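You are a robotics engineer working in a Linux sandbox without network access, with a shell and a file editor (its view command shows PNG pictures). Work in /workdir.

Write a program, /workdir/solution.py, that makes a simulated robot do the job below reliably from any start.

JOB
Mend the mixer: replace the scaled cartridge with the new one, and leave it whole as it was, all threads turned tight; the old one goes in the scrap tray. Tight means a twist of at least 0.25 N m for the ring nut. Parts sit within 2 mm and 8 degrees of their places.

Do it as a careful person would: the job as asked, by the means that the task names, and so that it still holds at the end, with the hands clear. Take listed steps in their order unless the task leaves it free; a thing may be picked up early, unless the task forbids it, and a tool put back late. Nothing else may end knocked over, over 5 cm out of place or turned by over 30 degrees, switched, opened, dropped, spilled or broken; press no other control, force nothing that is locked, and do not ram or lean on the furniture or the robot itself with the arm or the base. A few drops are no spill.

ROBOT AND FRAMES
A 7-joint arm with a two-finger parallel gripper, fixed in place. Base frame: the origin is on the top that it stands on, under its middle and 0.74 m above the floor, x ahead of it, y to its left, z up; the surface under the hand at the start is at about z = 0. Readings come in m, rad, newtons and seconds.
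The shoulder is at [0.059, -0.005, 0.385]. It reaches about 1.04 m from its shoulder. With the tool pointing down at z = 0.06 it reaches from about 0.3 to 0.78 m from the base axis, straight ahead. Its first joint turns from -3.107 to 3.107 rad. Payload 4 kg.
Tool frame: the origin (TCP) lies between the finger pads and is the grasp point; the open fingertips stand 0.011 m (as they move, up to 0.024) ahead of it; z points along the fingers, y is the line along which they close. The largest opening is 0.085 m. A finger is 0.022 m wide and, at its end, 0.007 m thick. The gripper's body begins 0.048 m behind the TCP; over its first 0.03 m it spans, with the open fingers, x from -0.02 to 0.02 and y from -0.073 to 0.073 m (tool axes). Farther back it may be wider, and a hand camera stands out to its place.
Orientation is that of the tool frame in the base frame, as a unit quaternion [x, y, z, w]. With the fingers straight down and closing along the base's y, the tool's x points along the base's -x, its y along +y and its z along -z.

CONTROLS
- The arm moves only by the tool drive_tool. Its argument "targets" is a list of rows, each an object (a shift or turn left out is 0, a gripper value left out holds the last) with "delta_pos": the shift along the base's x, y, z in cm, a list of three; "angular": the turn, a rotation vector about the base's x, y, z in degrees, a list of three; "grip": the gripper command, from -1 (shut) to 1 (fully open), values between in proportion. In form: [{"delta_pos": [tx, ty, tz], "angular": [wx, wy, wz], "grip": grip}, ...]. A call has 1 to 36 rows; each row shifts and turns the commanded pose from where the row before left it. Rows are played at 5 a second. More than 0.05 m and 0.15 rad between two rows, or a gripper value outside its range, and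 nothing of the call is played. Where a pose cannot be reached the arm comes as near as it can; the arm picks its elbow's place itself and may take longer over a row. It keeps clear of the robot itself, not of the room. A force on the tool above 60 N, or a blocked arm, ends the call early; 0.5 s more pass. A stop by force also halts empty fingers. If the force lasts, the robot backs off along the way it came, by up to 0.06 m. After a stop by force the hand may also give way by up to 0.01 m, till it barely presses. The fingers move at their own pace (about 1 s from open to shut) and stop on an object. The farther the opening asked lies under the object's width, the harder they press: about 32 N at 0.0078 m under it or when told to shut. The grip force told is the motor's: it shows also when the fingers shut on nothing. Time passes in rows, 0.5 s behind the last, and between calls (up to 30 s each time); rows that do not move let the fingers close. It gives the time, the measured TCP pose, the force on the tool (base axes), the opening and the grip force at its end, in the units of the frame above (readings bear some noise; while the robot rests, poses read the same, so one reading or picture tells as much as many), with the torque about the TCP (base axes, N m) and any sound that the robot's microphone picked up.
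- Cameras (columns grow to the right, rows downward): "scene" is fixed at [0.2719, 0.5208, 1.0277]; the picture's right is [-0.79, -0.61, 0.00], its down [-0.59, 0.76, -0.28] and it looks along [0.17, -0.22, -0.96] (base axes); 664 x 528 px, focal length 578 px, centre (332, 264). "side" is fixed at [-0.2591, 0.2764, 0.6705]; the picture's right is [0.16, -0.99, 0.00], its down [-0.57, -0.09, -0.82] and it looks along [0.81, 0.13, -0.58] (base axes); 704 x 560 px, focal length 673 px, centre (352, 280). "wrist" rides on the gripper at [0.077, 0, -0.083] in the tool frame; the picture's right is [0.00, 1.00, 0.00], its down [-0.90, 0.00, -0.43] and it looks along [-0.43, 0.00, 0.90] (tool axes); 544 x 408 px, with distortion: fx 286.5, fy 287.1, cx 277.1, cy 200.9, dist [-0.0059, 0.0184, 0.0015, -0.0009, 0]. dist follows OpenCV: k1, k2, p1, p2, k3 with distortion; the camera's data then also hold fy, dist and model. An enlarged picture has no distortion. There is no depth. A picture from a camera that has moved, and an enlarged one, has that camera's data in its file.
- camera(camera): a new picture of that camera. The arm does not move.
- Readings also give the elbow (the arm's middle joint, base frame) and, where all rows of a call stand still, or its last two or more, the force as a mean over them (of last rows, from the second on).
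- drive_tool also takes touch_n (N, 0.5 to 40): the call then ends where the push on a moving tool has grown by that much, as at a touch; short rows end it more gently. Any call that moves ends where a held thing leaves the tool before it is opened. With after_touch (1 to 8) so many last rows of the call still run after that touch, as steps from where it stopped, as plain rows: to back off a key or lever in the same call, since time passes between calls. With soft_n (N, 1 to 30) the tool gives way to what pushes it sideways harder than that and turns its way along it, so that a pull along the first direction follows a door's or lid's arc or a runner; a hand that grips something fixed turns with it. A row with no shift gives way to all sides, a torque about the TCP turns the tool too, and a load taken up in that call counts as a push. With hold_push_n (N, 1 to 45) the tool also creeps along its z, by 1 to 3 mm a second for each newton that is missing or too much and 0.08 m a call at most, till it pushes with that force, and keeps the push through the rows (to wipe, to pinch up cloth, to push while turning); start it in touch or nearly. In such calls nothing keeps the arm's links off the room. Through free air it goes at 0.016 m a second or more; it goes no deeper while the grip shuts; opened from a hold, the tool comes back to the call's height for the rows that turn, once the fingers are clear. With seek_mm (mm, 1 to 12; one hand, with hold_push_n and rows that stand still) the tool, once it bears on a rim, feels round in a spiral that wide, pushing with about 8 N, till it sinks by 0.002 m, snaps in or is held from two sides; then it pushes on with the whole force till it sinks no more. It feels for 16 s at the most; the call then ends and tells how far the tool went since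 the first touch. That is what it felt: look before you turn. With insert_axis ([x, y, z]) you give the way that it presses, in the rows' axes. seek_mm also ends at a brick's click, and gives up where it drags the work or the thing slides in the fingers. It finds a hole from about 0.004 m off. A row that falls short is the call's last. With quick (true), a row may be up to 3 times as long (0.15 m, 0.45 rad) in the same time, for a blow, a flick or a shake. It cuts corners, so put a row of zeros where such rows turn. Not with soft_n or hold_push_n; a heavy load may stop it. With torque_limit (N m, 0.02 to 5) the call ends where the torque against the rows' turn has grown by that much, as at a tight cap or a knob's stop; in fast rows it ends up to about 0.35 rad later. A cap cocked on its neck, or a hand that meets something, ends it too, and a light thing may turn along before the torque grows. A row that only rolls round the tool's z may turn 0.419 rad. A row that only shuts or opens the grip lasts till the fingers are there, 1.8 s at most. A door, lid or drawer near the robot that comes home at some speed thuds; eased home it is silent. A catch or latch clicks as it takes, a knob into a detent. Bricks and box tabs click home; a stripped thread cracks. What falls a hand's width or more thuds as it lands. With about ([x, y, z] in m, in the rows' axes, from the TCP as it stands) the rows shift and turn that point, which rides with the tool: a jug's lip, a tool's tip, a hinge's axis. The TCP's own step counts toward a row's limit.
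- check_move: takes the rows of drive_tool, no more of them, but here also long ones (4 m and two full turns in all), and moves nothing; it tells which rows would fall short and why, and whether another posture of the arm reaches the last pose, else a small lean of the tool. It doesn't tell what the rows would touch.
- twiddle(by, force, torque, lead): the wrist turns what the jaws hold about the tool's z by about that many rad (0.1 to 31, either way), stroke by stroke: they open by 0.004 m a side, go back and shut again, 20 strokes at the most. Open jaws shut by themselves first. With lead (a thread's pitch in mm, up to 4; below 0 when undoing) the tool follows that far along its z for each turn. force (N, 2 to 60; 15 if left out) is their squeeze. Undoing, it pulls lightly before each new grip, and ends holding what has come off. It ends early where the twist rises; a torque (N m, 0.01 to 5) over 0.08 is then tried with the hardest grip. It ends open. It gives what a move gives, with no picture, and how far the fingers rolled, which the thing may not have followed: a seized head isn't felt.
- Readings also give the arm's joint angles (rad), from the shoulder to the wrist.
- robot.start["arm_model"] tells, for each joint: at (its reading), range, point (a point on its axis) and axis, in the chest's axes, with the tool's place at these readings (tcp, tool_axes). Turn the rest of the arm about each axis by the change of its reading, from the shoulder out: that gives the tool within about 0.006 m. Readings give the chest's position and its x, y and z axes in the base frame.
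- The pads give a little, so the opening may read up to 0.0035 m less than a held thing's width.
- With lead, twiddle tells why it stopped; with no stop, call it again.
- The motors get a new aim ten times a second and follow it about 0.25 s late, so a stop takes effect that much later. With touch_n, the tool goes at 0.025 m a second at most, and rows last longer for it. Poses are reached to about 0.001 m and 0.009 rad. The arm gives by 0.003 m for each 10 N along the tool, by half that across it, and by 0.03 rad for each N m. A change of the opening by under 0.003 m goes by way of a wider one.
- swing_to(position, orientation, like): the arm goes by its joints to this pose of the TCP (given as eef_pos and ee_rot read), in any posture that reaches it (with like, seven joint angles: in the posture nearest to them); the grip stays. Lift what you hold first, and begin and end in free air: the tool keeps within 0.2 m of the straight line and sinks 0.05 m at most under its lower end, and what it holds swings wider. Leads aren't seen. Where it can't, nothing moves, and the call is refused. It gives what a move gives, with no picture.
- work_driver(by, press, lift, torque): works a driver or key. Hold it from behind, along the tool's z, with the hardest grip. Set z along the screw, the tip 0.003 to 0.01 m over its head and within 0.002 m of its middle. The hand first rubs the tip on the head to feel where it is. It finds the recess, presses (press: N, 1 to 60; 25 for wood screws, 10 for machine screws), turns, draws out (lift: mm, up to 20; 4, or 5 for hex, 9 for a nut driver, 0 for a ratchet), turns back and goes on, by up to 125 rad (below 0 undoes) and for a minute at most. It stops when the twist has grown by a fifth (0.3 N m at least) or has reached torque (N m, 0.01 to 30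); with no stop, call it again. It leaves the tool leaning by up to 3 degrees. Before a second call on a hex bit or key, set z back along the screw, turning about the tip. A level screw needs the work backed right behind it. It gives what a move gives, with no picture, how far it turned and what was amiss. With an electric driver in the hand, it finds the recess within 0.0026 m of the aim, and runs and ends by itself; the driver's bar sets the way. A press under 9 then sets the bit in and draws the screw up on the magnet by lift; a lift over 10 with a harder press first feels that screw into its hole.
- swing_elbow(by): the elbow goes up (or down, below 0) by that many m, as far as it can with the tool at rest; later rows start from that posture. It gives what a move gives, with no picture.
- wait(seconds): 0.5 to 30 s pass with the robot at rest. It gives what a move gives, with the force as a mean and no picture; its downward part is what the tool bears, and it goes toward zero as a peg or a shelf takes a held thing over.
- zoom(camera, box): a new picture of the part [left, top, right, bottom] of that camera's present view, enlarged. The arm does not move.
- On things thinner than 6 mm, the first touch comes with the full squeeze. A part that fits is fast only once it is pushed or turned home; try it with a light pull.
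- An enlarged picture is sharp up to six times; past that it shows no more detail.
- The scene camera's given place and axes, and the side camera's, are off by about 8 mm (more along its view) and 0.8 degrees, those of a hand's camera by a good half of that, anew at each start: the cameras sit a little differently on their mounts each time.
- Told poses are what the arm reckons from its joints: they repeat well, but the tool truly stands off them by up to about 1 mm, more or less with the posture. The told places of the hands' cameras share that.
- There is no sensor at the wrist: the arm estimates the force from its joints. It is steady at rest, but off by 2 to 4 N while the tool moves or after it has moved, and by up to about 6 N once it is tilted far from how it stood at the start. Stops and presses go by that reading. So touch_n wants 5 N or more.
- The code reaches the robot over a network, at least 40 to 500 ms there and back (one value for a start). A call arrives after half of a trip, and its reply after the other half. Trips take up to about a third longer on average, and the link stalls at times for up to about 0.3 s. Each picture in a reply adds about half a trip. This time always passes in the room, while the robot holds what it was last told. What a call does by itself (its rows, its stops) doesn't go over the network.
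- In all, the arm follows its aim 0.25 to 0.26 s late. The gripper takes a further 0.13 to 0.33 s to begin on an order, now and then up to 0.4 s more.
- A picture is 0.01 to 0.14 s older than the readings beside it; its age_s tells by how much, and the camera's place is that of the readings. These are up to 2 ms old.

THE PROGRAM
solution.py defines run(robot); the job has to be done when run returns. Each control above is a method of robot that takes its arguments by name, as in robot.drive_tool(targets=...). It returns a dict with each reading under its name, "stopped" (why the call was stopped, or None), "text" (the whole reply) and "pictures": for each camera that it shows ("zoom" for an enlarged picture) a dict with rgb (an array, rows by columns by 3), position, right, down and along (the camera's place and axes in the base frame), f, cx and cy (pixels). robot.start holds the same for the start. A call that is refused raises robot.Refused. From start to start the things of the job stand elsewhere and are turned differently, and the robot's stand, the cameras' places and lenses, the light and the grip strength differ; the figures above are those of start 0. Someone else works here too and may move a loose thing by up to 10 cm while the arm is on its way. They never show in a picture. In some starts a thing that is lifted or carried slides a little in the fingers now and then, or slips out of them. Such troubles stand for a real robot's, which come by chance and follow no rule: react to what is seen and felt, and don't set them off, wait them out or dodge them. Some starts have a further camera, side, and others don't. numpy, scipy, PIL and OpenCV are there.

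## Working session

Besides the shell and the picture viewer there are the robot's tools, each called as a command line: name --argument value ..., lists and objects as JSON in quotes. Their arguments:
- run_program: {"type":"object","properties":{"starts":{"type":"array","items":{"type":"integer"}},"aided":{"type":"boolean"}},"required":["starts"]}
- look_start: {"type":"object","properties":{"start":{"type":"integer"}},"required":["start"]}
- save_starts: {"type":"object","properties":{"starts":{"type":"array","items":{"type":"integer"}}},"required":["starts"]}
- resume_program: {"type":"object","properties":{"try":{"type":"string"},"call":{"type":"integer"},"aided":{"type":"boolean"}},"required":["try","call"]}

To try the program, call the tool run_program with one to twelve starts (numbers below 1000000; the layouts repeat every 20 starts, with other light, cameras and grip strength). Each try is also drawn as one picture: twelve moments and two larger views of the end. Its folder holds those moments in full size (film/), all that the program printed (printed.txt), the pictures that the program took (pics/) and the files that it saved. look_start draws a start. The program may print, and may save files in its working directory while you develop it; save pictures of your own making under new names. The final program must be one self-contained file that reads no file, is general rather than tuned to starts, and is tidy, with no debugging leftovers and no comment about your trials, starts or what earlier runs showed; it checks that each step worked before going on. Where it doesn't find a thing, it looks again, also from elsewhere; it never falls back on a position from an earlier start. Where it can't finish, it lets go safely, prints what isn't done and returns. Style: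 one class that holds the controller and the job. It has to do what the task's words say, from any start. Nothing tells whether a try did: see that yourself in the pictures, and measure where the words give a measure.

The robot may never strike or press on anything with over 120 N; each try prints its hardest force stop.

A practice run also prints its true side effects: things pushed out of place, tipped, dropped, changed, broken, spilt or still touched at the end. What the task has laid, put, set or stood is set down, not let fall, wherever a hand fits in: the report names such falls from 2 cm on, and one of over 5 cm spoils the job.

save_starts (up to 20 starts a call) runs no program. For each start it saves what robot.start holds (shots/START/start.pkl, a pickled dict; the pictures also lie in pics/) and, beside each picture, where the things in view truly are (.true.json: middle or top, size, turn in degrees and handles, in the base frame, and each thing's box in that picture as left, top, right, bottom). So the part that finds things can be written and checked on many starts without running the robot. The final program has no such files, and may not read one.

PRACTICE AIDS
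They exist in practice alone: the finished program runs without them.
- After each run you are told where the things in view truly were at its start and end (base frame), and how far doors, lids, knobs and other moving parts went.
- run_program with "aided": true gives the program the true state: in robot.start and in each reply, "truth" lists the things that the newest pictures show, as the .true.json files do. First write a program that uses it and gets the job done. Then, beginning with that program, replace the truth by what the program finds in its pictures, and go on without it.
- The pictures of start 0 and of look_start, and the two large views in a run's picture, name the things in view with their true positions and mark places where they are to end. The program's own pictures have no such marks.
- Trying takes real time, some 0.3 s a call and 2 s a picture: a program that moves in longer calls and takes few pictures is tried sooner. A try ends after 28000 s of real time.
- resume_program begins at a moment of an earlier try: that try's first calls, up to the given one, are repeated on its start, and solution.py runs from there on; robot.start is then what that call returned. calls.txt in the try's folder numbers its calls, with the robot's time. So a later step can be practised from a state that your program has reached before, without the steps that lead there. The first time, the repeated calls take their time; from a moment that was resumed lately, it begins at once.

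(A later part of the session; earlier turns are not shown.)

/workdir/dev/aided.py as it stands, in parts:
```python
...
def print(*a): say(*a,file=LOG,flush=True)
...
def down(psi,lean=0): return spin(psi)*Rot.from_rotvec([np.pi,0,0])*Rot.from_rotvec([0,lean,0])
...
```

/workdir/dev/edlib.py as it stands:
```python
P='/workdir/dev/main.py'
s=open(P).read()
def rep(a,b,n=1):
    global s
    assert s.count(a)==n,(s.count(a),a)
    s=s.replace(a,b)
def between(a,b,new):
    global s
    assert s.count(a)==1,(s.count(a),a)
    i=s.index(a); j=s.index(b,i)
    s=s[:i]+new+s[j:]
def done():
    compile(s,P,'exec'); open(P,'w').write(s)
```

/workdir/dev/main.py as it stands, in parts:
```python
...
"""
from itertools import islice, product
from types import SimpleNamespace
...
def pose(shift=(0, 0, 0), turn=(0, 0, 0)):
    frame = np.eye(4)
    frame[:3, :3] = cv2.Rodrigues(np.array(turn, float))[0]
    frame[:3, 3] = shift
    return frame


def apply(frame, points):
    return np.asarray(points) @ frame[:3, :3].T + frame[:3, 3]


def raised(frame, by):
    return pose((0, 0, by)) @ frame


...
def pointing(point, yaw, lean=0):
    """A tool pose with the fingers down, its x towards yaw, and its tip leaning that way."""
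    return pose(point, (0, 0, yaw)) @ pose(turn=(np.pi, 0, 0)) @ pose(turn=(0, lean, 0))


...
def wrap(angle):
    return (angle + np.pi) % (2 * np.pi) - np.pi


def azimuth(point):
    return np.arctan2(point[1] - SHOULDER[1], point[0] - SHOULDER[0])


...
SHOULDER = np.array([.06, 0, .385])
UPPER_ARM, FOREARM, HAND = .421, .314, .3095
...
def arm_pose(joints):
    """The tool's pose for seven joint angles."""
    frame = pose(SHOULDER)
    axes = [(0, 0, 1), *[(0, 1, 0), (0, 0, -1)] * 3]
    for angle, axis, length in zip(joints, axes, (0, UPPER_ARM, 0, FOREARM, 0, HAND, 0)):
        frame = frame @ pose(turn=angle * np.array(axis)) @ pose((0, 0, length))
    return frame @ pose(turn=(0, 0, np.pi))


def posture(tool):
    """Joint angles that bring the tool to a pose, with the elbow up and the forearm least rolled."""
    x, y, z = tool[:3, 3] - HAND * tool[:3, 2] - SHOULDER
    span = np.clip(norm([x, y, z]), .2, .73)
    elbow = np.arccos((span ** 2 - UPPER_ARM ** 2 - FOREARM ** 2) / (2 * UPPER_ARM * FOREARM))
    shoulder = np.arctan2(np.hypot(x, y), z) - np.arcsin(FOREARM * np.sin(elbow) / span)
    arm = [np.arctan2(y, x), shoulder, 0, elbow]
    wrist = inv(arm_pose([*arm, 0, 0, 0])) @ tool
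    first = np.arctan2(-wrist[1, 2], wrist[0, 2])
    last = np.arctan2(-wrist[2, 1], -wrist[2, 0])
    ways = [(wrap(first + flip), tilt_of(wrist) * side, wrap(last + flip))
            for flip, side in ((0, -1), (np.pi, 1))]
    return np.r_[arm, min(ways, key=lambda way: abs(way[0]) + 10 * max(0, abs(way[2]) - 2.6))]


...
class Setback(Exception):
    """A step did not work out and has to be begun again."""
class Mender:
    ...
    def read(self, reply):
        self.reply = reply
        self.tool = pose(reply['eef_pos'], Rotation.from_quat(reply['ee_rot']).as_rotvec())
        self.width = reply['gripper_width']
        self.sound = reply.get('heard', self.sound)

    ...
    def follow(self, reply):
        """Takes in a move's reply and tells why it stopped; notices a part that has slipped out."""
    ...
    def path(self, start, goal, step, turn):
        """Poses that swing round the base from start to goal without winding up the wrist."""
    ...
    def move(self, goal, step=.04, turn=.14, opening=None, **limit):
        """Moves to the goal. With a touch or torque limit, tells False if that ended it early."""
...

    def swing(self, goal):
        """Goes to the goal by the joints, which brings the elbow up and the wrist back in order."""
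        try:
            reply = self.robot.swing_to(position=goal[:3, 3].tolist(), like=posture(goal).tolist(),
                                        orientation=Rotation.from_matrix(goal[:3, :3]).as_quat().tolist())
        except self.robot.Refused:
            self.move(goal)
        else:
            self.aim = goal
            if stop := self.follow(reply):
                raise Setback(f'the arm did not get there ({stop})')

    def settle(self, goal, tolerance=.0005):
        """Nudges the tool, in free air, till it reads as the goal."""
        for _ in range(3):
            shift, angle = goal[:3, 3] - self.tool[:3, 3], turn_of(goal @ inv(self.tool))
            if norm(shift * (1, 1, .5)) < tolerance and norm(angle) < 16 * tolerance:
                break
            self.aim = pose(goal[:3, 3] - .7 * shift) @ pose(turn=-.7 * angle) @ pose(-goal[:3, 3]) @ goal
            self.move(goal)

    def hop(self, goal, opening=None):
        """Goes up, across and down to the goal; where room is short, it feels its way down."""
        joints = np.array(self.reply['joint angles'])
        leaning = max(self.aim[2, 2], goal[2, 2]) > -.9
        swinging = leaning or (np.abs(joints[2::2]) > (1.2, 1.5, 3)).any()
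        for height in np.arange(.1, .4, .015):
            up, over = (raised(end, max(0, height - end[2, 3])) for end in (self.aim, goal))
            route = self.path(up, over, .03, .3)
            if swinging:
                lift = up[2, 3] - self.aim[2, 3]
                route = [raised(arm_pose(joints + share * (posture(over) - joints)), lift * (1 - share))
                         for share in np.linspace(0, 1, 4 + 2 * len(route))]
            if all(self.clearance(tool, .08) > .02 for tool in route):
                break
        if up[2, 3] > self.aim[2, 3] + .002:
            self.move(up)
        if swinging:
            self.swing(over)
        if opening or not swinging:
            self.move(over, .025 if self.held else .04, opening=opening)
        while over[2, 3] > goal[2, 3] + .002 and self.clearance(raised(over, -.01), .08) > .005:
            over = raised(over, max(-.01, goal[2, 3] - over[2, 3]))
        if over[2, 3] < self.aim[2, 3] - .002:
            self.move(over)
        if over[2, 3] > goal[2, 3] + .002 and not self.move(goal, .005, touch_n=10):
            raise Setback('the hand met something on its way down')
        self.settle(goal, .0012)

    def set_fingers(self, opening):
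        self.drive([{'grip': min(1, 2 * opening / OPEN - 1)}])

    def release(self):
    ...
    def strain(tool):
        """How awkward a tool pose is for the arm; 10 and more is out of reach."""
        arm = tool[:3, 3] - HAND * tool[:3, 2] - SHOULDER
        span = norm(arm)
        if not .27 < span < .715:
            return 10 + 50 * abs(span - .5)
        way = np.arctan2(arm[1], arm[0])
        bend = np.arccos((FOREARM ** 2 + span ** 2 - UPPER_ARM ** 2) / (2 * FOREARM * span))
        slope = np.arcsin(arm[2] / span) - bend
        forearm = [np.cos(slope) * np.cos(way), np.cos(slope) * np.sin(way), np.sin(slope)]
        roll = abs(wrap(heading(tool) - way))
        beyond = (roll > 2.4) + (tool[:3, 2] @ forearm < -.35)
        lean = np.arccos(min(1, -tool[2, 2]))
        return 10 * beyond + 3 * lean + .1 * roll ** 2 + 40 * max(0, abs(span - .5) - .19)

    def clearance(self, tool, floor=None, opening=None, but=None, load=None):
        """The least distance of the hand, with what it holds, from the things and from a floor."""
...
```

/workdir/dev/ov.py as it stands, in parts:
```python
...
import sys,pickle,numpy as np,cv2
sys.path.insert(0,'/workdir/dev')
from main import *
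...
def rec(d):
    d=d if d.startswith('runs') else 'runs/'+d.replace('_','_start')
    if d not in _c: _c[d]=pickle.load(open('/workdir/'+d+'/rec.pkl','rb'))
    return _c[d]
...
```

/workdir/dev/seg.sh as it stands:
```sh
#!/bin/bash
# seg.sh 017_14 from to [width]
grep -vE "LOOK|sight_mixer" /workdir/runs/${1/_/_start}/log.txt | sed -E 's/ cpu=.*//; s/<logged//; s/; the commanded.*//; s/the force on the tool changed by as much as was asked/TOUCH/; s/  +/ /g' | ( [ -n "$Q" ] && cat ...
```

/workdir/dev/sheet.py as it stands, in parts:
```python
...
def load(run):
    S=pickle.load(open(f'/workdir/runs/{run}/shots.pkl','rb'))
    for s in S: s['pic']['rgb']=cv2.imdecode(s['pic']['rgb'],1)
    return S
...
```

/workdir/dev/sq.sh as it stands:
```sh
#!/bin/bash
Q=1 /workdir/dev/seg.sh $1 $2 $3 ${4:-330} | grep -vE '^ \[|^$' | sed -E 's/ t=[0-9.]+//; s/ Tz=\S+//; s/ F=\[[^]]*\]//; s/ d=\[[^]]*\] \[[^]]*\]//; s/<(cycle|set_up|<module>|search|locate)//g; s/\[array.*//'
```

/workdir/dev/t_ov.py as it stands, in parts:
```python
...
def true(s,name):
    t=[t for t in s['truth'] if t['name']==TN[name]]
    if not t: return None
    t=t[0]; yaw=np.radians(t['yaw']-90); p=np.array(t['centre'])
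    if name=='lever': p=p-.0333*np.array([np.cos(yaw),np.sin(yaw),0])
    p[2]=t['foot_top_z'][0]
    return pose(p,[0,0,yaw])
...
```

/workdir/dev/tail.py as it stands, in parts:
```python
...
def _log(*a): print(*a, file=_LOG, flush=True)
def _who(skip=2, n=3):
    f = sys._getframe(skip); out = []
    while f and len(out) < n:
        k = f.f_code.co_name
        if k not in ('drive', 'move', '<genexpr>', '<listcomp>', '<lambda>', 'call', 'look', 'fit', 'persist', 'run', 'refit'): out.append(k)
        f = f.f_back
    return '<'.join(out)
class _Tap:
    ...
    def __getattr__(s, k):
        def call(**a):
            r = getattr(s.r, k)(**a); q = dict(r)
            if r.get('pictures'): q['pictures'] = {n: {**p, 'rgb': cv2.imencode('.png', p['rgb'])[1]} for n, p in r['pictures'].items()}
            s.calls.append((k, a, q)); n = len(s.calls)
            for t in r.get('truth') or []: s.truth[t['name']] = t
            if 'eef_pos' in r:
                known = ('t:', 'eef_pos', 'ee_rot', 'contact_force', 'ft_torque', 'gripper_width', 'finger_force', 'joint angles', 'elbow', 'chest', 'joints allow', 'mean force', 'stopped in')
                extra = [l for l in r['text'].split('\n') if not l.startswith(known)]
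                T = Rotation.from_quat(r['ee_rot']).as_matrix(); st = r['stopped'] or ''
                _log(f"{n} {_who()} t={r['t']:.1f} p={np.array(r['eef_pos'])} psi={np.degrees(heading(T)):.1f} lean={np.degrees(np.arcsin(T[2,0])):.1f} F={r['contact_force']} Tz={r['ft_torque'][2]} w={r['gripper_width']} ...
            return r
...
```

```bash
cd /workdir; cat > /tmp/a.py <<'E'
import sys; sys.path.insert(0,'/workdir/dev')
from ov import *
np.set_printoptions(precision=2,suppress=True,linewidth=200)
def pred(a,b):
    P=np.array([arm_pose(a+s*(b-a))[:3,3] for s in np.linspace(0,1,21)])
    u=P[-1]-P[0]; t=np.clip((P-P[0])@u/(u@u+1e-9),0,1)
    return norm(P-P[0]-t[:,None]*u,axis=1).max(), min(P[0,2],P[-1,2])-P[:,2].min()
ok=[]
for d in ['021_1','021_2','021_4']:
    R=rec(d); q=None; t=0
    who={int(l.split()[0]):l.split()[1] for l in open('runs/'+d.replace('_','_start')+'/log.txt') if l[0].isdigit()}
    for i,(k,a,r) in enumerate(R['calls']):
        if 'joint angles' not in r: continue
        n=np.array(r['joint angles']); T=pose(r['eef_pos'],Rotation.from_quat(r['ee_rot']).as_rotvec())
        if who[i+1].startswith('swing'):
            if k=='swing_to': ok.append((*pred(q,n),np.abs(q-n).max()))
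            else: print(d,i+1,q,posture(T),np.array(pred(q,posture(T))),'z %.2f'%T[2,3])
        q=n
ok=np.array(ok); print(len(ok),np.sort(ok,axis=0)[-8:].T)
E
python /tmp/a.py | cut -c1-260; grep -i -m5 "refus" runs/021_start1/calls.txt runs/021_start1/printed.txt | cut -c1-400; grep -m3 -A0 swing_to runs/021_start1/calls.txt | cut -c1-200
```

```text
021_1 54 [ 0.25  1.23  0.2   0.24 -0.19  2.02  0.  ] [ 0.64  0.78  0.    2.32 -0.64 -1.18  0.03] [0.22 0.13] z 0.27
021_1 223 [ 1.2   0.47 -0.14  2.14  0.78  0.86  0.68] [ 0.68  0.26  0.    2.54 -0.21 -0.14  0.16] [0.06 0.04] z 0.22
021_1 272 [ 0.66  0.52  0.1   2.21 -1.3  -0.66  0.49] [1.02 0.7  0.   1.58 0.34 1.49 0.4 ] [0.2  0.09] z 0.27
021_1 302 [ 0.36  0.31  0.26  2.38 -1.06  0.7  -0.78] [ 1.32  0.73  0.    2.25 -1.93 -1.1   0.18] [0.08 0.07] z 0.24
021_1 401 [ 0.41  0.7  -0.09  1.71  0.79  0.88  1.05] [-0.01  0.88  0.    1.89  1.79 -1.08 -0.43] [0.14 0.05] z 0.20
021_1 462 [ 0.47  0.86 -0.19  1.44  0.18  0.85 -0.18] [ 0.7   0.73  0.    2.13 -1.96 -0.88  0.37] [0.12 0.  ] z 0.18
021_1 484 [ 0.58  0.61  0.03  2.19 -1.4  -0.74  0.45] [ 0.14  0.61  0.    1.93 -1.06  0.82 -0.87] [0.07 0.06] z 0.24
021_2 53 [-1.43  1.13  0.12  0.51 -0.28  1.82 -0.51] [-0.88  0.82  0.    2.32 -0.69 -1.21  0.  ] [0.2  0.13] z 0.25
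021_2 98 [-1.23  0.7  -0.2   1.92  0.24  0.55  0.36] [-1.66  0.62  0.    2.32  1.46 -0.55 -0.35] [0.08 0.  ] z 0.17
021_2 133 [-0.97  0.7   0.28  1.63 -0.16  0.98 -1.03] [-0.48  0.87  0.    2.1  -1.73 -1.05  0.21] [0.2  0.05] z 0.19
021_2 235 [-0.8   0.64  0.04  2.22 -2.41 -1.23  0.23] [-1.28  0.45  0.    1.95 -0.63  0.98 -0.93] [0.19 0.07] z 0.27
021_2 237 [-0.84  0.86 -0.02  1.47 -3.06 -1.33 -3.06] [-1.29  0.68  0.    2.03 -0.82  0.75 -0.64] [0.28 0.01] z 0.16
021_2 268 [-0.49  0.71 -0.02  1.76  0.52  1.04  0.65] [-0.33  0.99  0.    1.62  0.73  1.42 -2.76] [0.01 0.01] z 0.19
021_2 344 [-0.28  0.6  -0.04  2.13  0.82  0.75  0.58] [-0.33  1.02  0.    1.62 -2.41 -1.4   0.37] [0.32 0.06] z 0.17
021_2 438 [-1.33  1.23  0.04  0.5   0.13  1.92  0.32] [-1.61  0.86  0.    1.94  1.8  -1.07 -0.39] [0.26 0.06] z 0.21
021_2 448 [-2.34  1.08 -1.32  1.87  0.03  0.57  1.39] [-0.77  0.71  0.    1.65  1.    1.38 -2.38] [0.22 0.19] z 0.32
021_4 85 [ 0.12  1.04 -0.    1.04 -0.62  1.41 -0.95] [ 0.71  0.74  0.    2.02 -1.06 -0.61  0.47] [0.11 0.06] z 0.21
021_4 130 [ 0.61  0.63  0.01  1.97 -0.02  0.54 -0.58] [ 0.77  0.81  0.    1.99 -1.51 -0.7   0.5 ] [0.12 0.01] z 0.16
021_4 242 [ 0.69  0.72 -0.05  1.66  0.33  1.22  0.41] [ 0.45  0.86  0.    1.99  2.29 -1.23 -0.26] [0.25 0.07] z 0.20
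021_4 272 [ 1.58  0.59 -0.08  1.97  0.57  0.98  0.56] [ 1.73  0.89  0.    1.86 -2.36 -1.31  0.31] [0.31 0.06] z 0.20
021_4 493 [ 0.55  0.76 -0.03  1.57  0.16  1.33  0.19] [ 0.45  0.84  0.    2.    2.28 -1.21 -0.26] [0.27 0.07] z 0.20
021_4 519 [ 1.75  0.72 -0.04  1.83  0.58  1.18  0.46] [ 1.58  0.42  0.    2.35  1.16  0.55 -2.45] [0.02 0.  ] z 0.21
021_4 520 [ 2.51  1.09  1.63  2.38 -1.22  0.76  0.04] [ 1.57  0.43  0.    2.35  1.15  0.55 -2.49] [0.18 0.03] z 0.20
66 [[0.17 0.2  0.21 0.23 0.24 0.25 0.32 0.35]
 [0.06 0.06 0.06 0.06 0.07 0.07 0.11 0.13]
 [2.41 2.51 2.65 2.79 2.85 2.9  3.04 3.12]]
63 131.9 s swing_to
--
100 209.2 s swing_to
--
103 217.4 s swing_to
```

```bash
cd /workdir; cat dev/main.py > solution.py; cat >> solution.py <<'E'

def run(robot):
    np.set_printoptions(precision=2,suppress=True,linewidth=200)
    q=np.array(robot.start['joint angles']); print(q)
    def go(like,tag):
        goal=arm_pose(like)
        try:
            r=robot.swing_to(position=goal[:3,3].tolist(),like=list(map(float,like)),orientation=Rotation.from_matrix(goal[:3,:3]).as_quat().tolist())
            print(tag,'ok',np.array(like),np.array(r['joint angles']),r['stopped'],'t %.1f'%r['t']); return True
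        except robot.Refused as e: print(tag,'REFUSED',np.array(like),str(e)[:400]); return False
    def neutral(way,z=.3,roll=0): return posture(pointing((.06+.45*np.cos(way),.45*np.sin(way),z),way+roll))
    goals=[[0.7,0.73,0,2.13,-1.96,-0.88,0.37],[0.64,0.78,0,2.32,-0.64,-1.18,0.03],[1.02,0.7,0,1.58,0.34,1.49,0.4],[-0.01,0.88,0,1.89,1.79,-1.08,-0.43],[0.45,0.86,0,1.99,2.29,-1.23,-0.26],[.33,0.99,0,1.62,0.73,1.42,-2.76],[.58,0.42,0,2.35,1.16,0.55,-2.45],[.73,0.89,0,1.86,-2.36,-1.31,0.31]]
    for g in goals:
        T=raised(arm_pose(g),.03); g=posture(T)
        go(g,'direct')
        go(neutral(g[0]),' neutral')
        go(g,' from neutral')
E
```

```text
(no output)
```

resume_program --try "021_start1" --call 21

```text
start 1: the program ran to its end; ended at 229 s after 24 calls; force stops 0; side effects: none; picture: runs/022_start1/film.png
truly, at the start (base frame, m): new cartridge middle [0.3, 0.04, 0.04], turned -171.0 degrees; tap lever middle [0.45, -0.007, 0.146], turned 180.0 degrees; dome cover middle [0.45, -0.04, 0.114], turned 180.0 degrees; mixer scrap top [0.72, 0.0, 0.004], turned 180.0 degrees
truly, at the end (base frame, m): new cartridge middle [0.3, 0.04, 0.04], turned -171.0 degrees; tap lever middle [0.45, -0.007, 0.146], turned 180.0 degrees; dome cover middle [0.45, -0.04, 0.114], turned 180.0 degrees; mixer scrap top [0.72, 0.0, 0.004], turned 180.0 degrees; leaflet middle [0.36, -0.293, 0.133], turned 169.0 degrees; scrap tray middle [0.72, 0.0, 0.018], turned 180.0 degrees
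9  0.44 -0.02  1.65  0.01  1.05 -0.01] None t 47.5
 from neutral ok [ 0.7   0.65  0.    2.12  1.12  0.92 -2.67] [ 0.71  0.65  0.03  2.12  1.1   0.9  -2.64] None t 56.3
direct ok [ 0.64  0.68  0.    2.32 -0.67 -1.1   0.09] [ 0.64  0.68  0.01  2.32 -0.67 -1.09  0.09] None t 65.4
 neutral ok [0.64 0.44 0.   1.66 0.   1.05 0.  ] [ 0.64  0.43 -0.01  1.66  0.    1.04  0.01] None t 72.8
 from neutral ok [ 0.64  0.68  0.    2.32 -0.67 -1.1   0.09] [ 0.65  0.68  0.02  2.32 -0.65 -1.09  0.08] None t 80.1
direct ok [1.02 0.66 0.   1.55 0.34 1.56 0.42] [ 0.99  0.65 -0.04  1.55  0.35  1.57  0.41] None t 89.0
 neutral ok [1.02 0.44 0.   1.66 0.   1.05 0.  ] [ 1.    0.44 -0.03  1.66  0.02  1.05 -0.01] None t 91.7
 from neutral ok [1.02 0.66 0.   1.55 0.34 1.56 0.42] [ 0.99  0.65 -0.04  1.55  0.36  1.57  0.41] None t 94.5
direct ok [-0.01  0.81  0.    1.89 -1.32  1.1   2.64] [-0.04  0.81 -0.04  1.89 -1.3   1.08  2.63] None t 102.0
 neutral ok [-0.01  0.44  0.    1.66  0.    1.05  0.  ] [-0.01  0.44  0.01  1.65 -0.01  1.05  0.02] None t 110.7
 from neutral ok [-0.01  0.81  0.    1.89 -1.32  1.1   2.64] [-0.04  0.81 -0.04  1.89 -1.29  1.07  2.62] None t 119.5
direct ok [ 0.45  0.79  0.    1.99  2.31 -1.28 -0.32] [ 0.45  0.79 -0.01  1.99  2.31 -1.28 -0.32] None t 132.7
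 neutral ok [0.45 0.44 0.   1.66 0.   1.05 0.  ] [ 0.44  0.43 -0.02  1.66  0.01  1.04 -0.01] None t 143.2
 from neutral ok [ 0.45  0.79  0.    1.99  2.31 -1.28 -0.32] [ 0.44  0.79 -0.01  1.99  2.31 -1.28 -0.32] None t 151.6
direct ok [ 0.33  0.93  0.    1.63  0.73  1.46 -2.72] [ 0.36  0.93  0.05  1.63  0.7   1.44 -2.69] None t 161.1
 neutral ok [0.33 0.44 0.   1.66 0.   1.05 0.  ] [ 0.31  0.44 -0.02  1.66  0.02  1.05 -0.01] None t 170.0
 from neutral ok [ 0.33  0.93  0.    1.63  0.73  1.46 -2.72] [ 0.37  0.93  0.06  1.63  0.7   1.43 -2.69] None t 179.0
direct ok [ 0.58  0.33  0.    2.32  0.99  0.61 -2.25] [ 0.58  0.33  0.01  2.31  0.99  0.61 -2.24] None t 182.6
 neutral ok [0.58 0.44 0.   1.66 0.   1.05 0.  ] [ 0.57  0.44 -0.01  1.66  0.01  1.05 -0.01] None t 190.2
 from neutral ok [ 0.58  0.33  0.    2.32  0.99  0.61 -2.25] [ 0.61  0.33  0.05  2.32  0.98  0.59 -2.23] None t 197.8
direct ok [ 0.73  0.82  0.    1.86 -2.37 -1.36  0.36] [ 0.71  0.82 -0.03  1.87 -2.36 -1.37  0.34] None t 209.3
 neutral ok [0.73 0.44 0.   1.66 0.   1.05 0.  ] [ 0.73  0.43  0.01  1.66 -0.01  1.05  0.01] None t 218.4
 from neutral ok [ 0.73  0.82  0.    1.86 -2.37 -1.36  0.36] [ 0.73  0.83 -0.    1.86 -2.37 -1.36  0.36] None t 228.7
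```

```bash
cd /workdir; head -c 600 runs/022_start1/printed.txt; grep -c REFUSED runs/022_start1/printed.txt; grep -E "^(52|53|54|55) " runs/021_start1/log.txt | cut -c1-250; sed -n 52,56p runs/021_start1/calls.txt; cat dev/main.py > solution.py; cat >> solution.py <<'E'

def run(robot):
    np.set_printoptions(precision=2,suppress=True,linewidth=200)
    q=np.array(robot.start['joint angles']); print(q, robot.start['eef_pos'])
    def go(goal,tag):
        like=posture(goal)
        try:
            r=robot.swing_to(position=goal[:3,3].tolist(),like=list(map(float,like)),orientation=Rotation.from_matrix(goal[:3,:3]).as_quat().tolist())
            print(tag,'ok',np.array(like),np.array(r['joint angles']),r['stopped'],'t %.1f'%r['t']); return True
        except robot.Refused as e: print(tag,'REFUSED',np.array(like),str(e)[:500]); return False
    G=arm_pose([0.64,0.78,0,2.32,-0.64,-1.18,0.03])
    if not go(G,'direct'):
        go(pointing((.06+.45*np.cos(.5),.45*np.sin(.5),.3),.5),'neutral'); go(G,'then')
E
```

```text
[ 0.24  1.07  0.71  0.86 -0.62  1.37 -1.19]
direct ok [ 0.7   0.65  0.    2.12  1.12  0.92 -2.67] [ 0.72  0.65  0.03  2.12  1.11  0.9  -2.66] None t 38.6
 neutral ok [0.7  0.44 0.   1.66 0.   1.05 0.  ] [ 0.69  0.44 -0.02  1.65  0.01  1.05 -0.01] None t 47.5
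 from neutral ok [ 0.7   0.65  0.    2.12  1.12  0.92 -2.67] [ 0.71  0.65  0.03  2.12  1.1   0.9  -2.64] None t 56.3
direct ok [ 0.64  0.68  0.    2.32 -0.67 -1.1   0.09] [ 0.64  0.68  0.01  2.32 -0.67 -1.09  0.09] None t 65.4
 neutral ok [0.64 0.44 0.   1.66 0.   1.05 0.  ] [ 0.64  0.43 -0.01  1.66  0.    1.04  0.01] None t 72.8
 from neu0
52 set_up<logged<cycle t=99.1 p=[0.6488 0.144  0.0633] psi=11.8 lean=-19.8 F=[-0.2, 1.0, -0.5] Tz=0.06 w=0.0343 q=[ 0.28  1.39  0.21  0.52 -0.21  1.58  0.04]  
53 hop<lower<set_up t=101.7 p=[0.6478 0.1433 0.2643] psi=11.8 lean=-19.9 F=[1.6, 0.3, -0.5] Tz=0.13 w=0.0343 q=[ 0.25  1.23  0.2   0.24 -0.19  2.02  0.  ]  
54 swing<hop<lower t=106.5 p=[0.5988 0.1858 0.2652] psi=0.4 lean=69.8 F=[0.2, -0.7, 0.5] Tz=0.22 w=0.0343 q=[ 1.11  0.87  0.66  2.34 -0.43 -0.92 -0.45]  
55 hop<lower<set_up t=108.3 p=[0.5992 0.1855 0.1246] psi=0.3 lean=69.9 F=[-1.2, -0.3, 1.4] Tz=0.2 w=0.0343 q=[ 1.05  1.3   0.51  2.22 -0.56 -1.14 -0.63]  
52 99.1 s drive_tool
53 101.7 s drive_tool
54 106.5 s drive_tool
55 108.3 s drive_tool
56 111.3 s drive_tool
```

resume_program --try "021_start1" --call 53

```text
start 1: the program ran to its end; ended at 115 s after 3 calls; force stops 0; side effects: mixer cartridge is still touched; picture: runs/023_start1/film.png
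truly, at the start (base frame, m): new cartridge middle [0.3, 0.04, 0.04], turned -171.0 degrees; tap lever middle [0.45, -0.007, 0.146], turned 180.0 degrees; dome cover middle [0.45, -0.04, 0.114], turned 180.0 degrees; mixer scrap top [0.72, 0.0, 0.004], turned 180.0 degrees
truly, at the end (base frame, m): new cartridge middle [0.61, 0.188, 0.272], turned -65.0 degrees; tap lever middle [0.45, -0.007, 0.146], turned 180.0 degrees; dome cover middle [0.45, -0.04, 0.114], turned 180.0 degrees; mixer scrap top [0.72, 0.0, 0.004], turned 180.0 degrees; scrap tray middle [0.72, 0.0, 0.018], turned 180.0 degrees
[ 0.25  1.23  0.2   0.24 -0.19  2.02  0.  ] [0.6479, 0.1432, 0.2642]
direct REFUSED [ 0.64  0.78  0.    2.32 -0.64 -1.18  0.03] it found no way there; nothing moved
neutral ok [0.5  0.44 0.   1.66 0.   1.05 0.  ] [ 0.5   0.44  0.    1.66 -0.01  1.05  0.01] None t 107.2
then ok [ 0.64  0.78  0.    2.32 -0.64 -1.18  0.03] [ 0.65  0.78  0.02  2.32 -0.63 -1.17  0.02] None t 114.7
```

```bash
cd /workdir; cat > /tmp/e.py <<'E'
import sys; sys.path.insert(0,'/workdir/dev')
from edlib import *
between("    def swing(self, goal):","    def settle(",'''    def swing(self, goal, detour=True):
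        """Goes to the goal by the joints, which brings the elbow up and the wrist back in order."""
        quaternion = Rotation.from_matrix(goal[:3, :3]).as_quat()
        try:
            reply = self.robot.swing_to(position=goal[:3, 3].tolist(), like=posture(goal).tolist(),
                                        orientation=quaternion.tolist())
        except self.robot.Refused:
            if not detour:
                raise Setback('the arm finds no way there') from None
            point = apply(self.at['mixer'], (.12, 0, .33))
            self.swing(pointing(point, azimuth(point)), False)
            self.swing(goal, False)
        else:
            self.aim = goal
            if stop := self.follow(reply):
                raise Setback(f'the arm did not get there ({stop})')

''')
between("    def hop(self, goal","    def set_fingers(",'''    def hop(self, goal, opening=None):
        """Goes up, across and down to the goal; where room is short, it feels its way down."""
        joints = np.array(self.reply['joint angles'])
        leaning = max(self.aim[2, 2], goal[2, 2]) > -.9
        swinging = leaning or (np.abs(joints[2::2]) > (1.2, 1.5, 3)).any()
        for height in np.arange(.1, .4, .015):
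            up, over = aloft(self.aim, height), aloft(goal, height)
            route = self.path(up, over, .03, .3)
            swinging = swinging or not all(.255 < norm(wrist_of(tool)) < .725 for tool in route)
            if swinging:
                lift, change = up[2, 3] - self.aim[2, 3], posture(over) - joints
                route = [raised(arm_pose(joints + share * change), lift * (1 - share))
                         for share in np.linspace(0, 1, 4 + 2 * len(route))]
            if all(self.clearance(tool, .08) > .02 for tool in route):
                break
        if up[2, 3] > self.aim[2, 3] + .002:
            self.move(up)
        if swinging:
            self.swing(over)
        if opening or not swinging:
            self.move(over, .025 if self.held else .04, opening=opening)
        if over[2, 3] > goal[2, 3] + .002:
            descent = self.path(over, goal, .01, .14)
            free = list(takewhile(lambda tool: self.clearance(tool, .08) > .005, descent))
            if len(free) > 1:
                self.move(free[-1])
            if len(free) < len(descent) and not self.move(goal, .005, touch_n=10):
                raise Setback('the hand met something on its way down')
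        self.settle(goal, .0012)

''')
rep("from itertools import islice, product","from itertools import islice, product, takewhile")
rep('''def posture(tool):''','''def wrist_of(tool):
    """The middle of the wrist, seen from the shoulder."""
    return tool[:3, 3] - HAND * tool[:3, 2] - SHOULDER


def aloft(tool, height):
    """The tool, raised to at least that height, and shifted in or out if the arm needs that."""
    if tool[2, 3] >= height:
        return tool
    tool = raised(tool, height - tool[2, 3])
    x, y, z = wrist_of(tool)
    least, most = np.sqrt(np.maximum(np.array([.265, .718]) ** 2 - z ** 2, 1e-4))
    out = np.hypot(x, y) + 1e-9
    return pose(np.array([x, y, 0]) * (np.clip(out, least, most) / out - 1)) @ tool


def posture(tool):''')
rep("    x, y, z = tool[:3, 3] - HAND * tool[:3, 2] - SHOULDER\n","    x, y, z = wrist_of(tool)\n")
rep("        arm = tool[:3, 3] - HAND * tool[:3, 2] - SHOULDER\n","        arm = wrist_of(tool)\n")
done()
E
python /tmp/e.py
python - <<'E'
p='/workdir/dev/tail.py'; s=open(p).read()
s=s.replace("            r = getattr(s.r, k)(**a); q = dict(r)\n","            try: r = getattr(s.r, k)(**a)\n            except s.Refused as e: _log('REFUSED', k, _who(), str(e)[:200]); raise\n            q = dict(r)\n")
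open(p,'w').write(s)
E
for s in 1 2 4; do echo == $s; grep -nE "SETBACK|TURN|EXAMINE|DROPPED" runs/021_start$s/log.txt | cut -c1-130 | awk -F: '{print}' | tail -n +$([ $s = 4 ] && echo 12 || echo 28); done
```

```text
== 1
1307:TURN nut 180->90 w=0.0465 lean=50 effort=17.8 clear=0.0081
1370:EXAMINE nut [0.4651 0.2766 0.0233] True true [0.466, 0.277, 0.023] 90
1371:TURN nut 90->0 w=0.0465 lean=-40 effort=5.2 clear=0.0532
== 2
1474:DROPPED nut 499
1517:EXAMINE nut [ 0.1031 -0.3872  0.0087] True true [0.104, -0.388, 0.009] 0
1518:TURN nut 0->0 w=0.0465 lean=0 effort=1.3 clear=-0.0060
1522:SETBACK the hand met something on its way down
1575:EXAMINE nut [ 0.1031 -0.3896  0.0087] True true [0.104, -0.388, 0.009] 0
1576:TURN nut 0->0 w=0.0465 lean=0 effort=1.3 clear=-0.0060
1580:SETBACK the hand met something on its way down
1633:EXAMINE nut [ 0.1031 -0.3894  0.0087] True true [0.104, -0.388, 0.009] 0
1634:TURN nut 0->0 w=0.0465 lean=0 effort=1.3 clear=-0.0060
1638:SETBACK the hand met something on its way down
== 4
759:EXAMINE dome [0.3895 0.1606 0.016 ] True true [0.39, 0.161, 0.016] 180
760:TURN dome 180->90 w=0.0524 lean=-30 effort=16.9 clear=0.0141
846:EXAMINE dome [0.1883 0.315  0.0261] True true [0.189, 0.315, 0.026] 90
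847:TURN dome 90->0 w=0.0524 lean=-30 effort=4.6 clear=0.0929
903:DROPPED dome 296
998:EXAMINE dome [0.5371 0.0709 0.0261] False true [0.315, -0.163, 0.016] 0
1031:EXAMINE dome [ 0.3935 -0.0841  0.0261] False true [0.315, -0.163, 0.016] 0
1096:EXAMINE dome [ 0.6018 -0.1328  0.0261] True true [0.315, -0.163, 0.016] 0
1097:TURN dome 90->90 w=0.032 lean=-0 effort=13.5 clear=-0.0866
1105:SETBACK the dome cover is no longer where it was
1185:EXAMINE dome [0.5369 0.1116 0.0261] False true [0.315, -0.163, 0.016] 0
1216:EXAMINE dome [0.5371 0.0718 0.0261] False true [0.315, -0.163, 0.016] 0
1279:EXAMINE dome [0.721  0.0203 0.0261] False true [0.315, -0.163, 0.016] 0
1310:EXAMINE dome [0.7206 0.0686 0.0261] False true [0.315, -0.163, 0.016] 0
1351:SETBACK the arm did not get there (out of reach)
1408:EXAMINE dome [ 0.5616 -0.1589  0.0261] True true [0.315, -0.163, 0.016] 0
1409:TURN dome 78->90 w=0.032 lean=-20 effort=15.4 clear=-0.0897
1417:SETBACK the dome cover is no longer where it was
1504:DROPPED nut 475
1544:EXAMINE nut [0.3771 0.141  0.0087] True true [0.377, 0.141, 0.009] 180
1545:TURN nut 180->90 w=0.0465 lean=-30 effort=17.8 clear=0.0124
1603:EXAMINE nut [0.1819 0.3222 0.0233] True true [0.182, 0.322, 0.023] 90
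1604:TURN nut 90->0 w=0.0465 lean=-40 effort=5.2 clear=0.1036
1618:SETBACK the arm did not get there (stopped in row 22: the arm was blocked (forearm on something outside); the commanded pose 
1665:DROPPED nut 546
1705:EXAMINE nut [0.3619 0.1047 0.0087] True true [0.362, 0.105, 0.009] 0
```

```bash
cd /workdir; export OMP_NUM_THREADS=1; sed -n 903,1100p runs/021_start4/log.txt | grep -E "LOOK|EXAMINE" | cut -c1-60 | tr '\n' ';' | cut -c1-1800; echo; python dev/ov.py pics/o.png 4 420 021_4:299:- 021_4:300 021_4:301 021_4:302 021_4:335 021_4:337 021_2:505 021_2:507
```

```text
298 LOOK spot<search<locate {'camera': 'wrist'} f 289;299 LOOK spot<search<locate ('wrist',) f 1286;300 LOOK spot<search<locate ('wrist',) f 959;301 LOOK spot<search<locate ('wrist',) f 1015;302 LOOK spot<search<locate ('wrist',) f 985;303 LOOK spot<search<locate ('wrist',) f 954;304 LOOK spot<search<locate {'camera': 'scene'} f 725;305 LOOK spot<search<locate ('scene',) f 5319;306 LOOK spot<search<locate ('scene',) f 5471;307 LOOK spot<search<locate ('scene',) f 5319;308 LOOK spot<search<locate ('scene',) f 5351;309 LOOK spot<search<locate ('scene',) f 5471;311 LOOK examine<examine<search  f 823;313 LOOK examine<examine<search  f 837;EXAMINE dome [0.5371 0.0709 0.0261] False true [0.315, -0.16;316 LOOK examine<examine<search  f 1010;319 LOOK examine<examine<search  f 828;EXAMINE dome [ 0.3935 -0.0841  0.0261] False true [0.315, -0;321 LOOK spot<search<locate {'camera': 'wrist'} f 289;322 LOOK spot<search<locate ('wrist',) f 910;323 LOOK spot<search<locate ('wrist',) f 985;324 LOOK spot<search<locate ('wrist',) f 1228;325 LOOK spot<search<locate ('wrist',) f 1024;326 LOOK spot<search<locate ('wrist',) f 938;328 LOOK examine<examine<search  f 1010;332 LOOK examine<examine<search  f 991;EXAMINE dome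 [ 0.6018 -0.1328  0.0261] True true [0.315, -0.;
Traceback (most recent call last):
  File "/workdir/dev/ov.py", line 38, in <module>
    d,n,*k=a.split(':'); n=int(n); R=rec(d); m=mender(R); v=view(R,n,m)
                                                            ~~~~^^^^^^^
  File "/workdir/dev/ov.py", line 16, in view
    p=picture(R,n); told=m.camera_pose(p)
  File "/workdir/dev/ov.py", line 12, in picture
    p=dict(list(R['calls'][n-1][2]['pictures'].values())[0]); p['rgb']=cv2.imdecode(p['rgb'],1); return p
           ~~~~~~~~~~~~~~~~~~~~~~~~~~~~~~~~~~~~~~~~~~~~~^^^
IndexError: list index out of range
```

View /workdir/runs/021_start4/film.png

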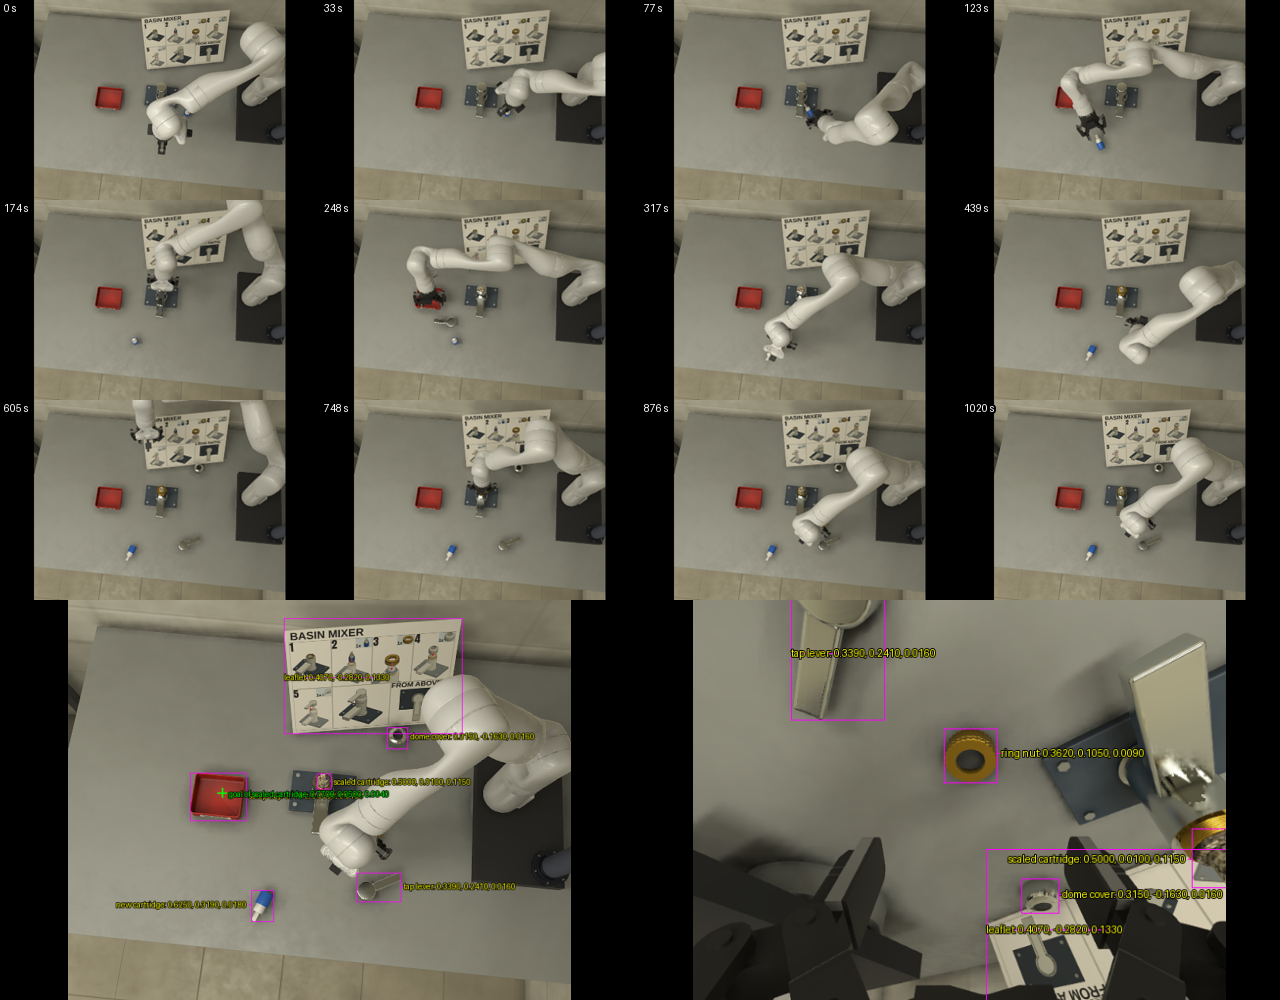

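```bash
cd /workdir; export OMP_NUM_THREADS=1; cat > /tmp/a.py <<'E'
import sys,json,glob; sys.path.insert(0,'/workdir/dev')
from ov import *
np.set_printoptions(precision=3,suppress=True,linewidth=200)
for s in range(20):
    T={}
    for f in glob.glob(f'/workdir/shots/{s}/**/*.true.json',recursive=True):
        j=json.load(open(f)); j=j if isinstance(j,list) else j.get('things',j)
        for t in j: T[t['name']]=t
    if 'leaflet' in T and 'dome cover' in T:
        l,d=T['leaflet'],T['dome cover']; M=pose((*d['centre'][:2],0),(0,0,np.radians(d['yaw']-90)))
        print(s,apply(inv(M),l['centre']),l['size'],round(np.degrees(wrap(np.radians(l['yaw']-d['yaw'])))),l.get('tilt'))
R=rec('021_4'); last=None
for i,(k,a,r) in enumerate(R['calls']):
    for t in r.get('truth') or []:
        if t['name']=='new cartridge' and (last is None or norm(np.subtract(t['centre'],last))>.003): last=t['centre']; print(i+1,last,t['tilt'])
        elif t['name']=='new cartridge' and 100<i<260: print('.',i+1,end='')
E
python /tmp/a.py; dev/sq.sh 021_4 160 200 | grep -v FIT | cut -c1-170
```

```text
0 [-0.284  0.004  0.133] [0.42, 0.193, 0.265] 3 0
3 [-0.247 -0.063  0.133] [0.42, 0.193, 0.265] -18 0
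5 [-0.243  0.037  0.133] [0.42, 0.193, 0.265] 7 0
7 [-0.197  0.011  0.133] [0.42, 0.193, 0.265] 1 0
8 [-0.252  0.016  0.133] [0.42, 0.193, 0.265] -9 0
11 [-0.295  0.002  0.133] [0.42, 0.193, 0.265] -4 0
13 [-0.203 -0.021  0.133] [0.42, 0.193, 0.265] 14 0
15 [-0.22  -0.033  0.133] [0.42, 0.193, 0.265] 1 0
16 [-0.22  -0.033  0.133] [0.42, 0.193, 0.265] 12 0
17 [-0.211 -0.125  0.133] [0.42, 0.193, 0.265] -9 0
18 [-0.252  0.126  0.133] [0.42, 0.193, 0.265] 17 0
1 [0.36, 0.09, 0.04] 0
34 [0.36, 0.091, 0.075] 0
35 [0.36, 0.09, 0.148] 0
36 [0.398, 0.166, 0.147] 2
37 [0.399, 0.166, 0.138] 2
38 [0.455, 0.083, 0.018] 88
56 [0.442, 0.099, 0.053] 88
57 [0.442, 0.098, 0.209] 89
58 [0.588, 0.262, 0.209] 89
59 [0.587, 0.261, 0.108] 89
60 [0.587, 0.261, 0.061] 89
62 [0.587, 0.261, 0.028] 89
63 [0.588, 0.261, 0.018] 89
83 [0.602, 0.237, 0.053] 88
84 [0.601, 0.238, 0.197] 88
85 [0.609, 0.261, 0.213] 2
86 [0.609, 0.261, 0.132] 2
87 [0.609, 0.261, 0.086] 2
89 [0.609, 0.261, 0.053] 2
90 [0.609, 0.261, 0.04] 2
. 102. 103. 104. 105. 106. 107. 108. 109. 110. 111. 112. 113. 114. 115. 116. 117. 118. 119. 120. 121. 122. 123. 124. 125. 126. 127. 128. 129. 130. 131. 132. 133. 134. 135. 136. 137. 138. 139. 140. 141. 142. 143. 144. 145. 146. 147. 148. 149. 150. 151. 152. 153. 154. 155156 [0.625, 0.319, 0.018] 88
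. 157. 158. 159. 160. 161. 162. 163. 164. 165. 166. 167. 168. 169. 170. 171. 172. 173. 174. 175. 176. 177. 178. 179. 180. 181. 182. 183. 184. 185. 186. 187. 188. 189. 190. 191. 192. 193. 194. 195. 196. 197. 198. 199. 200. 201. 202. 203. 204. 205. 206. 207. 208. 209. 210. 211. 212. 213. 214. 215. 216. 217. 218. 219. 220. 221. 222. 223. 224. 225. 226. 227. 228. 229. 230. 231. 232. 233. 234. 235. 236. 237. 238. 239. 240. 241. 242. 243. 244. 245. 246. 247. 248. 249. 250. 251. 252. 253. 254. 255. 256. 257. 258. 259. 260165 hop<look_out<examine p=[0.5951 0.226 0.1638] psi=-17.6 lean=-17.1 w=0.08 q=[ 0.29 1.06 -0.04 0.94 -0.13 1.39 -0.58] 
167 hop<look_out<examine p=[0.5844 0.2756 0.1625] psi=42.2 lean=-17.1 w=0.08 q=[ 0.47 1.15 -0.13 0.75 0.18 1.54 0.16] 
EXAMINE lever [0.5468 0.2417 0.0155] True true [0.549, 0.236, 0.016] 0
TURN lever 0->0 w=0.047 lean=0 effort=1.2 clear=-0.0106
169 hop<grasp p=[0.561 0.2746 0.1302] psi=70.6 lean=0.0 w=0.0653 q=[ 0.35 0.93 -0.28 1.36 0.29 0.89 0.52] 
170 hop<grasp p=[0.5613 0.2747 0.1096] psi=70.6 lean=-0.1 w=0.0653 q=[ 0.35 0.97 -0.27 1.36 0.3 0.85 0.52] 
171 hop<grasp p=[0.561 0.2742 0.0603] psi=70.6 lean=-0.1 w=0.0653 q=[ 0.37 1.05 -0.25 1.37 0.32 0.76 0.51] 
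173 grasp p=[0.5618 0.2732 0.0251] psi=72.2 lean=-0.1 w=0.0653 q=[ 0.37 1.11 -0.24 1.36 0.34 0.71 0.52] 
175 set_fingers<take_hold<grasp p=[0.5615 0.2732 0.0251] psi=72.2 lean=-0.1 w=0.0468 q=[ 0.37 1.11 -0.24 1.36 0.34 0.71 0.52] 
176 set_up p=[0.562 0.2729 0.0606] psi=72.2 lean=0.0 w=0.0468 q=[ 0.36 1.05 -0.26 1.37 0.32 0.76 0.53] 
177 hop<lower p=[0.5611 0.2734 0.1299] psi=72.2 lean=-0.1 w=0.0468 q=[ 0.35 0.94 -0.29 1.36 0.3 0.89 0.55] 
178 hop<lower p=[0.3736 0.2596 0.1305] psi=29.4 lean=0.1 w=0.0468 q=[ 0.65 0.66 -0.06 1.98 0.09 0.5 -0.26] 
179 hop<lower p=[0.3739 0.2597 0.1198] psi=29.5 lean=-0.4 w=0.0468 q=[ 0.65 0.69 -0.06 1.98 0.09 0.48 -0.26] 
180 hop<lower p=[0.3738 0.2599 0.0701] psi=29.5 lean=-0.3 w=0.0468 q=[ 0.66 0.81 -0.04 1.99 0.1 0.35 -0.26] 
182 lower p=[0.3739 0.2599 0.0371] psi=29.5 lean=-0.3 w=0.0468 q=[ 0.66 0.89 -0.03 1.99 0.1 0.27 -0.26] 
183 lower p=[0.3741 0.2601 0.0251] psi=29.5 lean=-0.3 w=0.0468 q=[ 0.67 0.92 -0.03 1.98 0.1 0.24 -0.27] stopped in row 9: TOUCH
184 set_fingers<release<lower p=[0.3741 0.2602 0.0251] psi=29.5 lean=-0.3 w=0.0692 q=[ 0.67 0.92 -0.03 1.98 0.1 0.24 -0.27] 
185 lower p=[0.3733 0.2592 0.075 ] psi=29.5 lean=-0.3 w=0.0692 q=[ 0.66 0.8 -0.04 2. 0.09 0.35 -0.26] 
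186 hop<look_out<still_there p=[0.3742 0.2597 0.1306] psi=29.5 lean=-0.1 w=0.0692 q=[ 0.64 0.66 -0.06 1.98 0.08 0.5 -0.25] 
187 hop<look_out<still_there p=[0.3373 0.239 0.2105] psi=29.4 lean=0.0 w=0.0692 q=[ 0.64 0.43 -0.09 2.05 0.06 0.66 -0.26] 
RECOVERED lever True calls 157-188 tilt now 0
STEP take_off dome
189 hop<inspect p=[0.4989 0.011 0.2 ] psi=0.2 lean=0.1 w=0.0692 q=[ 0.06 0.56 0.05 1.83 -0.04 0.74 0.03] 
190 inspect p=[0.499 0.0098 0.2002] psi=0.2 lean=0.1 w=0.0692 q=[ 0.06 0.56 0.05 1.83 -0.04 0.74 0.03] 
193 hop<grasp<pick p=[0.4981 0.0099 0.1901] psi=0.2 lean=0.1 w=0.078 q=[ 0.05 0.58 0.05 1.84 -0.05 0.72 0.03] 
194 grasp<pick<take_off p=[0.4985 0.0103 0.1223] psi=0.2 lean=0.1 w=0.078 q=[ 0.05 0.72 0.04 1.88 -0.06 0.54 0.04] 
195 set_fingers<take_hold<grasp p=[0.4985 0.0098 0.1231] psi=0.2 lean=0.1 w=0.0524 q=[ 0.05 0.72 0.04 1.89 -0.06 0.54 0.04] 
196 pick<take_off p=[0.4986 0.0097 0.1869] psi=0.2 lean=0.1 w=0.0524 q=[ 0.05 0.59 0.05 1.85 -0.04 0.71 0.03] ['heard: pop']
197 hop<lower<take_off p=[0.4987 0.0097 0.2056] psi=0.2 lean=0.2 w=0.0524 q=[ 0.05 0.55 0.05 1.83 -0.04 0.76 0.03] 
198 hop<lower<take_off p=[0.6479 0.1605 0.2044] psi=-29.4 lean=-0.1 w=0.0524 q=[ 0.36 0.89 0.2 1.14 -0.17 1.13 -0.67] 
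199 hop<lower<take_off p=[0.648 0.1602 0.115 ] psi=-29.3 lean=-0.3 w=0.0524 q=[ 0.35 1.01 0.18 1.2 -0.19 0.95 -0.65] 
200 hop<lower<take_off p=[0.6485 0.1606 0.0692] psi=-29.3 lean=-0.1 w=0.0524 q=[ 0.35 1.08 0.17 1.2 -0.2 0.87 -0.65] 
```

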